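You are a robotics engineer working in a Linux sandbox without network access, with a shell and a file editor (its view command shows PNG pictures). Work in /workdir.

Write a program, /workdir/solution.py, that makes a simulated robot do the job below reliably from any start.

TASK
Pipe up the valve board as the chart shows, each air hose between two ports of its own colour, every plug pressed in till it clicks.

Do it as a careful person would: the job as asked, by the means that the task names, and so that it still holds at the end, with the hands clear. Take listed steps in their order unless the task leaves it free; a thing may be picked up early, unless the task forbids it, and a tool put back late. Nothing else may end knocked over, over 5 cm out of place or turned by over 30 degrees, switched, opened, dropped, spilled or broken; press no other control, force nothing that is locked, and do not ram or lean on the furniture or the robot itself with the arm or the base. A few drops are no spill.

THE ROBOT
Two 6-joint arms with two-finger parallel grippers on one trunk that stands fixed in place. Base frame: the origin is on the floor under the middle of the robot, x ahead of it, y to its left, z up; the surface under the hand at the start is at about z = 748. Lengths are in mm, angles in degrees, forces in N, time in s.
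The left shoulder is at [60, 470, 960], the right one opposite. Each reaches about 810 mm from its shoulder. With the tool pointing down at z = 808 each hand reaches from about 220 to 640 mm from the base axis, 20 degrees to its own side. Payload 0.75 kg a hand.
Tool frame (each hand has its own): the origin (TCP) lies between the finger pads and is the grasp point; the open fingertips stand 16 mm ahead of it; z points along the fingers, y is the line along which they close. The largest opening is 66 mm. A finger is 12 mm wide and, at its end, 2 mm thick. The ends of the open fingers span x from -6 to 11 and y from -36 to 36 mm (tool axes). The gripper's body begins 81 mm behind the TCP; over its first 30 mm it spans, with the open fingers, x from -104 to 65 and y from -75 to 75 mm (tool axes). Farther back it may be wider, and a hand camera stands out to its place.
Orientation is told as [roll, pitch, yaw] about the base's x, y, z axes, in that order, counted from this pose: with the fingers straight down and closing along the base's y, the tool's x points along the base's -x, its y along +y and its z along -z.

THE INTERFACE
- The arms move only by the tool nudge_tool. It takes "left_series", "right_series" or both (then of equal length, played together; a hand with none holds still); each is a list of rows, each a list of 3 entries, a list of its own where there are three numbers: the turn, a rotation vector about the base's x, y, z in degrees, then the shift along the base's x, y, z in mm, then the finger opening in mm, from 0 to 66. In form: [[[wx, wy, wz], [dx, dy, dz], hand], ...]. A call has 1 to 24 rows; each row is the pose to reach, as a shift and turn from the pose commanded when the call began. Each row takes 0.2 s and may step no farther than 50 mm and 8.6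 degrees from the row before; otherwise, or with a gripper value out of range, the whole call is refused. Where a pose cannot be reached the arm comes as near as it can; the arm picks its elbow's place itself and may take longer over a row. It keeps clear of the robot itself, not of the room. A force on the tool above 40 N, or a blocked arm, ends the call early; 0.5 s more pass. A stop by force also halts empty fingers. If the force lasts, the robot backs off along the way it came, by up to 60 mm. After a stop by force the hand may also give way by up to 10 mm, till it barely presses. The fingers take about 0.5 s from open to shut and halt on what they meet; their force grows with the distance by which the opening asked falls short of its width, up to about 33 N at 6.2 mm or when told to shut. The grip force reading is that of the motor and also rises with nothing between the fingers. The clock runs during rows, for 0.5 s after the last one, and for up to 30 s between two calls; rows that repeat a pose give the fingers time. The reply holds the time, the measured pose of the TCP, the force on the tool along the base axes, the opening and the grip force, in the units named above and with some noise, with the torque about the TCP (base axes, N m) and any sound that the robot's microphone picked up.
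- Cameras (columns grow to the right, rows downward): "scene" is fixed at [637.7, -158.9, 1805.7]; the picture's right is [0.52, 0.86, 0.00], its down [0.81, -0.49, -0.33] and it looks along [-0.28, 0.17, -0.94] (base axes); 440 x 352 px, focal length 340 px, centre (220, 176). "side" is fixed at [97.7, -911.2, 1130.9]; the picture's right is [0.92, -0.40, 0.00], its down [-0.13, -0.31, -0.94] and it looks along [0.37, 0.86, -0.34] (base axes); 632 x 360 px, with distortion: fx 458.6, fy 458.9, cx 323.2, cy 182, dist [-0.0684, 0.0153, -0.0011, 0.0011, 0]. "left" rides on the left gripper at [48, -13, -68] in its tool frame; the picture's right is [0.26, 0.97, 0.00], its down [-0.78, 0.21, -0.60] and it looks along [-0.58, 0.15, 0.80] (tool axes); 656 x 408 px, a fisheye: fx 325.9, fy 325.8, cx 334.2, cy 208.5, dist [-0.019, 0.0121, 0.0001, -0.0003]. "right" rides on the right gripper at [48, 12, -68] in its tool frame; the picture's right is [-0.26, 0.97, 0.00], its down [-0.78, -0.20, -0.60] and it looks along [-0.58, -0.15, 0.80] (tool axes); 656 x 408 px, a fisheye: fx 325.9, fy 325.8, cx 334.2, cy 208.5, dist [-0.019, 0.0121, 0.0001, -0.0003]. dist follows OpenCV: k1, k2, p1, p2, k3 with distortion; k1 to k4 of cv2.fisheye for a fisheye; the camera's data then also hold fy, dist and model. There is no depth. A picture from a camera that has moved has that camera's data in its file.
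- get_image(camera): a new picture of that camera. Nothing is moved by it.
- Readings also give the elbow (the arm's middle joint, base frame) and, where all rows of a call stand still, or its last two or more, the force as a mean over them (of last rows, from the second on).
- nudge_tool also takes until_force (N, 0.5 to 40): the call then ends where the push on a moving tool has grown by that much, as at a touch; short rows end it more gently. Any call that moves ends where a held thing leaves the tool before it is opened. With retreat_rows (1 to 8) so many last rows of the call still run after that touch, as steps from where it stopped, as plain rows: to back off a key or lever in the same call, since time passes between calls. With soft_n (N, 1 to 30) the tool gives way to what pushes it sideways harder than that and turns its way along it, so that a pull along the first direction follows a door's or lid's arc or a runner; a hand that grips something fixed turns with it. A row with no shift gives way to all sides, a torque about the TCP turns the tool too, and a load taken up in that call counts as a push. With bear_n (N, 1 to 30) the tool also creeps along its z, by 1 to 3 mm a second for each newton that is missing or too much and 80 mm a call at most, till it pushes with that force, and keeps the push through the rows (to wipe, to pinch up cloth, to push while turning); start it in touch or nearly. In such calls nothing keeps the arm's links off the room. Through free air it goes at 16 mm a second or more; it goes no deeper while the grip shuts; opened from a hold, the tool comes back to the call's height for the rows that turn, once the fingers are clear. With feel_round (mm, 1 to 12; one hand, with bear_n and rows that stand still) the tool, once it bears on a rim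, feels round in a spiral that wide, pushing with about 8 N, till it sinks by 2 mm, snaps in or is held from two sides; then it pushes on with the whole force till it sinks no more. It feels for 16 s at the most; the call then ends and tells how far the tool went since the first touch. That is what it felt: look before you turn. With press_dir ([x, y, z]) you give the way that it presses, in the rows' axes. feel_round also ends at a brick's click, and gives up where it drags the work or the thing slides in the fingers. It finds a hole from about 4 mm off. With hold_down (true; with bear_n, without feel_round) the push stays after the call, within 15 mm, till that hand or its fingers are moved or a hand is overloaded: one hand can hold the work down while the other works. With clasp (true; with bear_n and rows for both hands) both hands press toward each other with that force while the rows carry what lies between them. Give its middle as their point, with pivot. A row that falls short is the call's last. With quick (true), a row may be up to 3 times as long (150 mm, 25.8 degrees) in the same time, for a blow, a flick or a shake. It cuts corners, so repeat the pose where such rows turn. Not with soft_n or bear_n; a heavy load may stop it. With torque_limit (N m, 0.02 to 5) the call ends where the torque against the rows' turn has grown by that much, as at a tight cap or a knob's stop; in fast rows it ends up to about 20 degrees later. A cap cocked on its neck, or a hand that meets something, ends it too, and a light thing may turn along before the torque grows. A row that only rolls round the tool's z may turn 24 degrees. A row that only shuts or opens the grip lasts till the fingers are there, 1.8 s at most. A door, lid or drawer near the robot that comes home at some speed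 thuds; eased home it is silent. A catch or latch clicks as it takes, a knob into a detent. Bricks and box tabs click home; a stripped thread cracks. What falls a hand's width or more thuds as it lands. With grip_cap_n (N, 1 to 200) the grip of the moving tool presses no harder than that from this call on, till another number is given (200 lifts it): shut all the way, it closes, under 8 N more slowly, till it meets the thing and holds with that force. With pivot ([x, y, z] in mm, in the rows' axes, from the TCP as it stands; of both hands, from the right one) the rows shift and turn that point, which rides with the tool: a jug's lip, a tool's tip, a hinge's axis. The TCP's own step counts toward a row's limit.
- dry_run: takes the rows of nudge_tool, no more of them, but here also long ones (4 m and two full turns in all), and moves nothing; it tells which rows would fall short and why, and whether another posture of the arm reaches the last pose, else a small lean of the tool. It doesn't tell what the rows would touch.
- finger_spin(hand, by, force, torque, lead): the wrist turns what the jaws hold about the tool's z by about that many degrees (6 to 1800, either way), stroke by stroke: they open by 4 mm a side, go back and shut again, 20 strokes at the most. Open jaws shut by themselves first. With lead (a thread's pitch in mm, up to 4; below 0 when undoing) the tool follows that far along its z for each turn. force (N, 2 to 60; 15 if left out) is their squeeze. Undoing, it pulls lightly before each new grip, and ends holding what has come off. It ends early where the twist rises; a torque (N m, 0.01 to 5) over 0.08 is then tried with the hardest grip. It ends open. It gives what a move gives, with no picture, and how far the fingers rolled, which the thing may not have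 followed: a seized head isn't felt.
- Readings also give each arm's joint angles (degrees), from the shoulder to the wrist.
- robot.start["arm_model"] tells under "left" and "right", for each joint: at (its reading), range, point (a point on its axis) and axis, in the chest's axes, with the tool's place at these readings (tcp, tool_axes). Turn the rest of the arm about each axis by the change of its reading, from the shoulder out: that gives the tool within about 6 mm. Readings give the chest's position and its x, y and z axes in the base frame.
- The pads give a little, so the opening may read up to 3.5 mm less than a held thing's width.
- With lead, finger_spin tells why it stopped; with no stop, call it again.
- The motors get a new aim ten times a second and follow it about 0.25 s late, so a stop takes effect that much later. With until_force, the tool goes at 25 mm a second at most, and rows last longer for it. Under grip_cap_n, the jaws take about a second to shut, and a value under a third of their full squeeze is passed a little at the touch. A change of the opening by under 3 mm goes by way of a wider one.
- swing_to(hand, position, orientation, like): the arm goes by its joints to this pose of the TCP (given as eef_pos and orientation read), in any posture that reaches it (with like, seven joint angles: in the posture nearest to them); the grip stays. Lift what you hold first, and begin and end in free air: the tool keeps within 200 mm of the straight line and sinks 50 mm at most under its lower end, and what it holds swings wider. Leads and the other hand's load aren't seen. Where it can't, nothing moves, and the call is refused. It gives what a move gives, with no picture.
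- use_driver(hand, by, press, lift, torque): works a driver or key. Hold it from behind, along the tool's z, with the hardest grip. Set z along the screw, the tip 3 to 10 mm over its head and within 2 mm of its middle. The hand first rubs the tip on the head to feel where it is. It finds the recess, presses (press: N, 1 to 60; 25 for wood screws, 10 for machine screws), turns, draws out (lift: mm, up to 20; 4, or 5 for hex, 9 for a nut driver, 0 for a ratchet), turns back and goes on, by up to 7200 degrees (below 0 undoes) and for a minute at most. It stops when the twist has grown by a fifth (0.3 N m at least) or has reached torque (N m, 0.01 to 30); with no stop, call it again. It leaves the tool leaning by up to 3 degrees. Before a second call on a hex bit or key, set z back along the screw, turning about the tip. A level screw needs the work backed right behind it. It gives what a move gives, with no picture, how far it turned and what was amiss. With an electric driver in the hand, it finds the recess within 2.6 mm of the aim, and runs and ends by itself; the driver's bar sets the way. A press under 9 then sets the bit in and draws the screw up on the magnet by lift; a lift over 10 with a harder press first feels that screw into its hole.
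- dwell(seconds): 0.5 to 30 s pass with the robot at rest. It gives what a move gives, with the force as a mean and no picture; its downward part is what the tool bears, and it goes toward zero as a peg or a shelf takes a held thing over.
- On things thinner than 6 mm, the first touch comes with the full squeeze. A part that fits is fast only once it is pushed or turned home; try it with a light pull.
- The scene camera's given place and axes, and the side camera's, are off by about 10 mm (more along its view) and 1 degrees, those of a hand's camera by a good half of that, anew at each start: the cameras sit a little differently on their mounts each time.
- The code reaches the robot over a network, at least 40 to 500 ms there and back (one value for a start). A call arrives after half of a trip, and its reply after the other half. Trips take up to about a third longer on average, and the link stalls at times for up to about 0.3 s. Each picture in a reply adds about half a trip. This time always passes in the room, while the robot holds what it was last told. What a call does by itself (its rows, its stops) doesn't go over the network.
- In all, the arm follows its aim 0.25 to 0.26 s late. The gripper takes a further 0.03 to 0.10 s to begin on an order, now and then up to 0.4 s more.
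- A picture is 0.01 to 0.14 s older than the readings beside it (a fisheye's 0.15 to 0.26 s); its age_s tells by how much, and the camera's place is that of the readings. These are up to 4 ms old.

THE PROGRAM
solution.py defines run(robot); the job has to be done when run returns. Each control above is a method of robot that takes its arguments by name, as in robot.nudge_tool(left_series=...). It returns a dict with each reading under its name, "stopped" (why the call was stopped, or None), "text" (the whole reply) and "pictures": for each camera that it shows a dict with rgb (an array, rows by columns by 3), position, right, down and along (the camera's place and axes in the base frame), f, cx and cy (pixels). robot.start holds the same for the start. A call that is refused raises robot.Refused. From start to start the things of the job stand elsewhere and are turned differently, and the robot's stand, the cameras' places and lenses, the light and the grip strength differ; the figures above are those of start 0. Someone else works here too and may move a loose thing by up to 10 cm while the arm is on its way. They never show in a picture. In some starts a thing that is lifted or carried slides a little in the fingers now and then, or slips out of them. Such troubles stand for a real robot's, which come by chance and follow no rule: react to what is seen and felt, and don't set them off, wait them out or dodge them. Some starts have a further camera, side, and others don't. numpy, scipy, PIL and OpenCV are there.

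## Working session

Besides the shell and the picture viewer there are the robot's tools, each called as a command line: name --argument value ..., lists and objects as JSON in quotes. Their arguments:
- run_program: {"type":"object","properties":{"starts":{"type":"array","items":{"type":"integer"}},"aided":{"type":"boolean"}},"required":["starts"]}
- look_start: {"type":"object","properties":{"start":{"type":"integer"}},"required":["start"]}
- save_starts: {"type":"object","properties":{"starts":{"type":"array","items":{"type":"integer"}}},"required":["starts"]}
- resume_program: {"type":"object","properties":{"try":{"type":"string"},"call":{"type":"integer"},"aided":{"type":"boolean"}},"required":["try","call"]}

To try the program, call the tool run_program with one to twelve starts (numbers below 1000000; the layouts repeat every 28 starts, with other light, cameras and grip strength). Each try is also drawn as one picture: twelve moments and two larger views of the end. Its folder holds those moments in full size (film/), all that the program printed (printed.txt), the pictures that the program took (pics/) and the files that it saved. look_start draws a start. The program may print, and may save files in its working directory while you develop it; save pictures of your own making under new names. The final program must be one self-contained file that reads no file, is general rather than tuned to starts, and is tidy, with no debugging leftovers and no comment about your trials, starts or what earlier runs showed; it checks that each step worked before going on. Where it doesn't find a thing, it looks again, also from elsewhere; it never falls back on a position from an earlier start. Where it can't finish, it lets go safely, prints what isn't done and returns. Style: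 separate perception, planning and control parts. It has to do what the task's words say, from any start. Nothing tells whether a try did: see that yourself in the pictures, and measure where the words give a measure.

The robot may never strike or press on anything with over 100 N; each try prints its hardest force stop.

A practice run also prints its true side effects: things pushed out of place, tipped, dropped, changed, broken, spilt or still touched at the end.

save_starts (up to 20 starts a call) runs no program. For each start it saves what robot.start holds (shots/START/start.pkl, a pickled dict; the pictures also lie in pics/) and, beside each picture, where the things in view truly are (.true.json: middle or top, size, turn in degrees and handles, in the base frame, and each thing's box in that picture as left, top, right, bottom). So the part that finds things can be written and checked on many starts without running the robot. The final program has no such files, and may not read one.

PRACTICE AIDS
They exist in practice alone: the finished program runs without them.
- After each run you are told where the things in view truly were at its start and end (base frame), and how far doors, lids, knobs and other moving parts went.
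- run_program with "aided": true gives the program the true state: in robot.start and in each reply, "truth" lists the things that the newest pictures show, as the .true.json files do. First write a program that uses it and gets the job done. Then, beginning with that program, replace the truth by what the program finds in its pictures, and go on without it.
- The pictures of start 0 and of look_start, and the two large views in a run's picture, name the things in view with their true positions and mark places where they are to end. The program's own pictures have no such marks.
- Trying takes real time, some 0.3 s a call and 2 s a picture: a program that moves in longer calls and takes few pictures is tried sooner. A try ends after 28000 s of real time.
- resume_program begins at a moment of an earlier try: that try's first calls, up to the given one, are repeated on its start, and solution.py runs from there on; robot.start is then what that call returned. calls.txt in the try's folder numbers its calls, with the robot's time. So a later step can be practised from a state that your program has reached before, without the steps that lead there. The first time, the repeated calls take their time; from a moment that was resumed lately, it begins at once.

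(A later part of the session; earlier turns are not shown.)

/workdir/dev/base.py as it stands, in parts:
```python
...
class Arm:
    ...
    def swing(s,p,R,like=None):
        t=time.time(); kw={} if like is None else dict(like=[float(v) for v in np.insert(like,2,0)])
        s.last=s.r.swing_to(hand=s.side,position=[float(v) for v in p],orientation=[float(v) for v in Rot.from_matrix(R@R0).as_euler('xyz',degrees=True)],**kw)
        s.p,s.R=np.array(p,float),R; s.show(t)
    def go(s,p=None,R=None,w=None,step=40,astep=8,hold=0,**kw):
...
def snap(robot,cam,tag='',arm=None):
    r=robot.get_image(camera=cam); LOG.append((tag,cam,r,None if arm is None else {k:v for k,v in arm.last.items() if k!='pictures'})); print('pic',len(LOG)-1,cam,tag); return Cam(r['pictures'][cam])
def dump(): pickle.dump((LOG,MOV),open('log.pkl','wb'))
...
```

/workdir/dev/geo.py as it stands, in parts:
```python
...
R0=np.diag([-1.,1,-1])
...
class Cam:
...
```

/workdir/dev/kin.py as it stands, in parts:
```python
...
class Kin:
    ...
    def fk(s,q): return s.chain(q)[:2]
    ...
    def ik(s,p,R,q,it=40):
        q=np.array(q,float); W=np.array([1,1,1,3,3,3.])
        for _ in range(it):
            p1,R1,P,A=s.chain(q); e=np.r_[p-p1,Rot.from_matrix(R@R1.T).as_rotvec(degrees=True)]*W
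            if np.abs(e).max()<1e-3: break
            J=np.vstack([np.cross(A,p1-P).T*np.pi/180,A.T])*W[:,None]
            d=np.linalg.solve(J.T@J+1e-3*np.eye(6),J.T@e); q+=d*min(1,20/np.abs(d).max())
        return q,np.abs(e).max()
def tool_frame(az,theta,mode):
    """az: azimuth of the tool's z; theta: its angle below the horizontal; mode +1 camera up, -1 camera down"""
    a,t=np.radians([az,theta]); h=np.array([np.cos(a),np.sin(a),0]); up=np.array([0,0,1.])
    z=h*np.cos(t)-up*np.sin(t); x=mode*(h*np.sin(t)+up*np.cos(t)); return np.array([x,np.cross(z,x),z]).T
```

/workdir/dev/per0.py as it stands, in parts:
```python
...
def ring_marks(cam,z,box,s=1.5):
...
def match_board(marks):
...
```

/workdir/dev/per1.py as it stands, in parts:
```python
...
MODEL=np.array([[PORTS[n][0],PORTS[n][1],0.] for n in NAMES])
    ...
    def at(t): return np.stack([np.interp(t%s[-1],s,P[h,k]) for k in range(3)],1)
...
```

View /workdir/tmp/a.png

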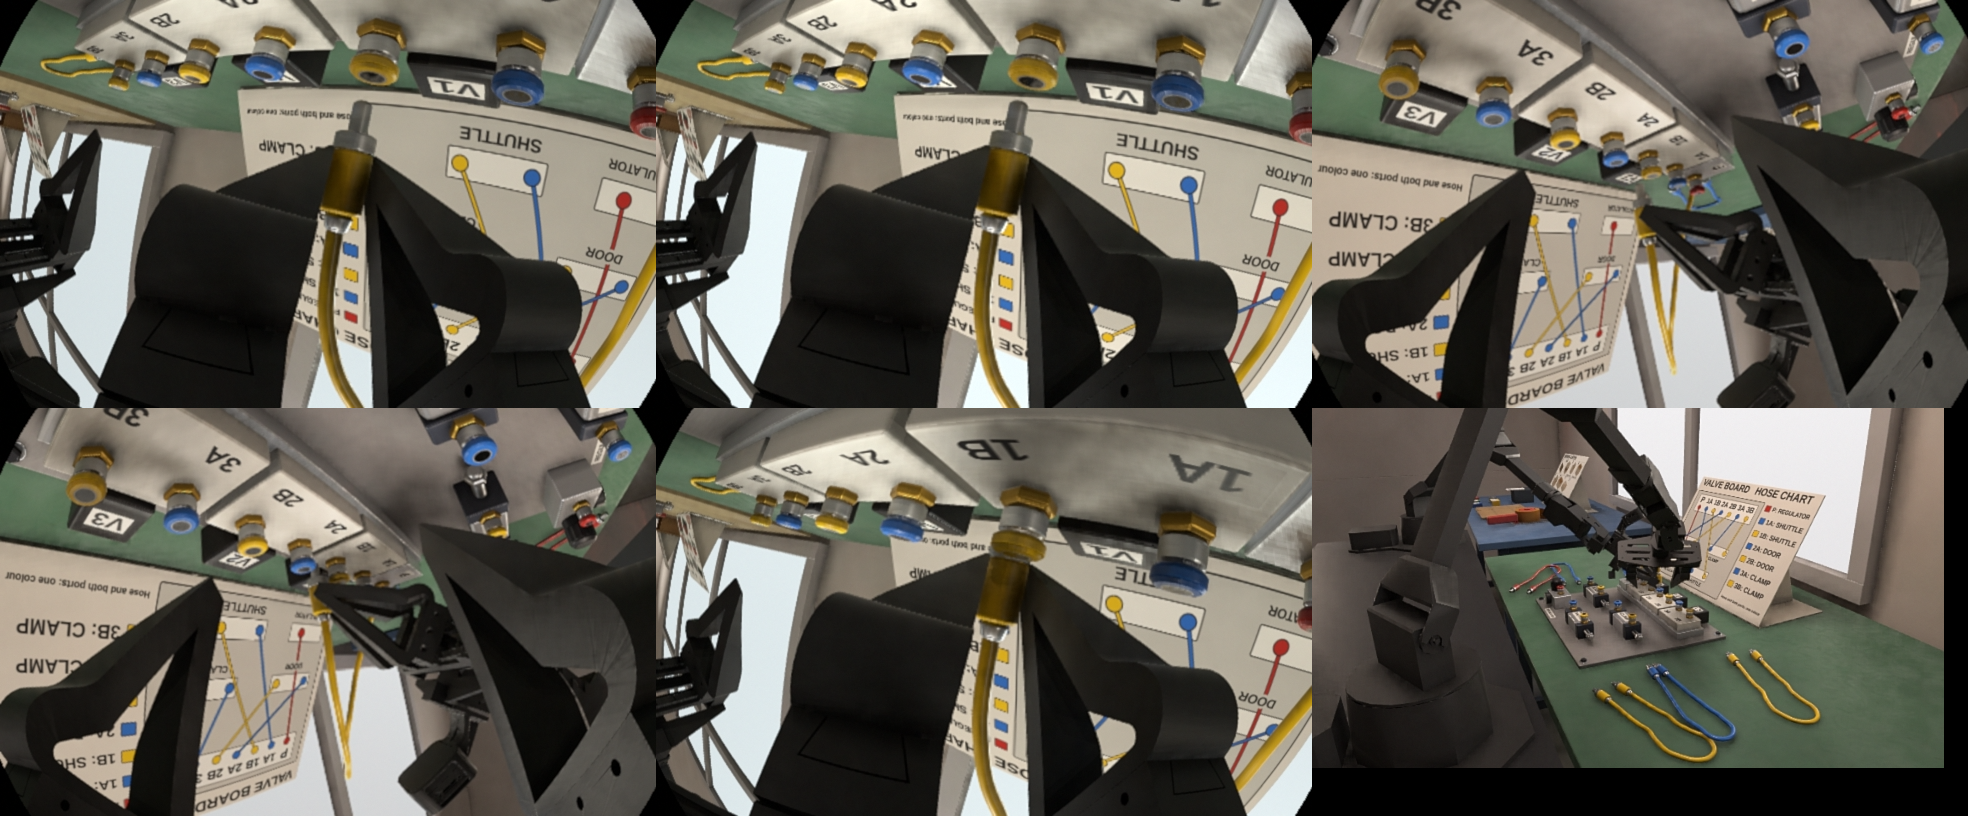

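```bash
cd /workdir; cat dev/geo.py dev/kin.py dev/base.py dev/per0.py dev/per1.py > solution.py; cat >> solution.py <<'E'
def ik6(K,p,R):
    best=None
    for q4 in(-90,0,90):
      for q5 in(45,-45):
        q,e=K.ik(np.array(p,float),R,[K.at[0],35,85,q4,q5,0]); q[3:]=(q[3:]+180)%360-180
        if e<0.01 and (q>K.rng[:,0]+3).all() and (q<K.rng[:,1]-3).all():
            c=abs(q[3])+0.3*abs(q[5])+(q[4]<0)*60
            if best is None or c<best[0]: best=(c,q)
    return None if best is None else best[1]
def run(robot):
    A={s:Arm(robot,s) for s in('left','right')}
    cam=Cam(robot.start['pictures']['right']); m=match_board(ring_marks(cam,790,(200,750,-320,320)))
    B=np.mean([p-MODEL[k] for k,p in m],0); print('board',B)
    for s,sg in(('left',1),('right',-1)):
        a=A[s]; a.swing([300,sg*380,1000],R0); a.go(w=13)
    for s,sg in(('left',1),('right',-1)):
        a=A[s]
        for tx,ty,h,az,el,mode in[(0,20,200,0,90,-1),(0,60,130,-45,90,-1),(40,60,120,-60,60,-1),(-60,60,90,-20,40,-1),(-20,60,80,-90,40,-1),(60,20,90,-75,38,-1),(60,60,70,-10,38,-1),(-80,0,80,-30,38,-1),(-80,40,70,-100,38,-1),(-20,0,70,-50,55,-1),(0,90,110,-90,55,1),(-60,60,100,-120,55,1),(40,90,100,-60,55,1)]:
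            p=B+[tx,sg*ty,h]; R=tool_frame(sg*az,el,mode); q=ik6(a.K,p,R)
            if q is None: print('skip',p); continue
            try: a.swing(p+[0,0,25],R,like=q)
            except robot.Refused as e: print('refused',e); continue
            a.go(p,step=12); snap(robot,s,'cal',a)
        p=B+[40,sg*60,120]; R=tool_frame(-sg*15,40,-1); q=ik6(a.K,p,R); a.swing(p,R,like=q); print('STAIRS',len(MOV))
        st=np.array([0.1,0.4,0.25,0.25,0.25,0.25])
        for k,d in enumerate([1]*6+[-1]*11+[1]*11):
            q=q+d*st; a.go(*a.K.fk(q))
            if k in(5,16,27): a.go(hold=4); snap(robot,s,'stair',a)
        a.swing([300,sg*380,1000],R0)
    dump()
E
```

```text
(no output)
```

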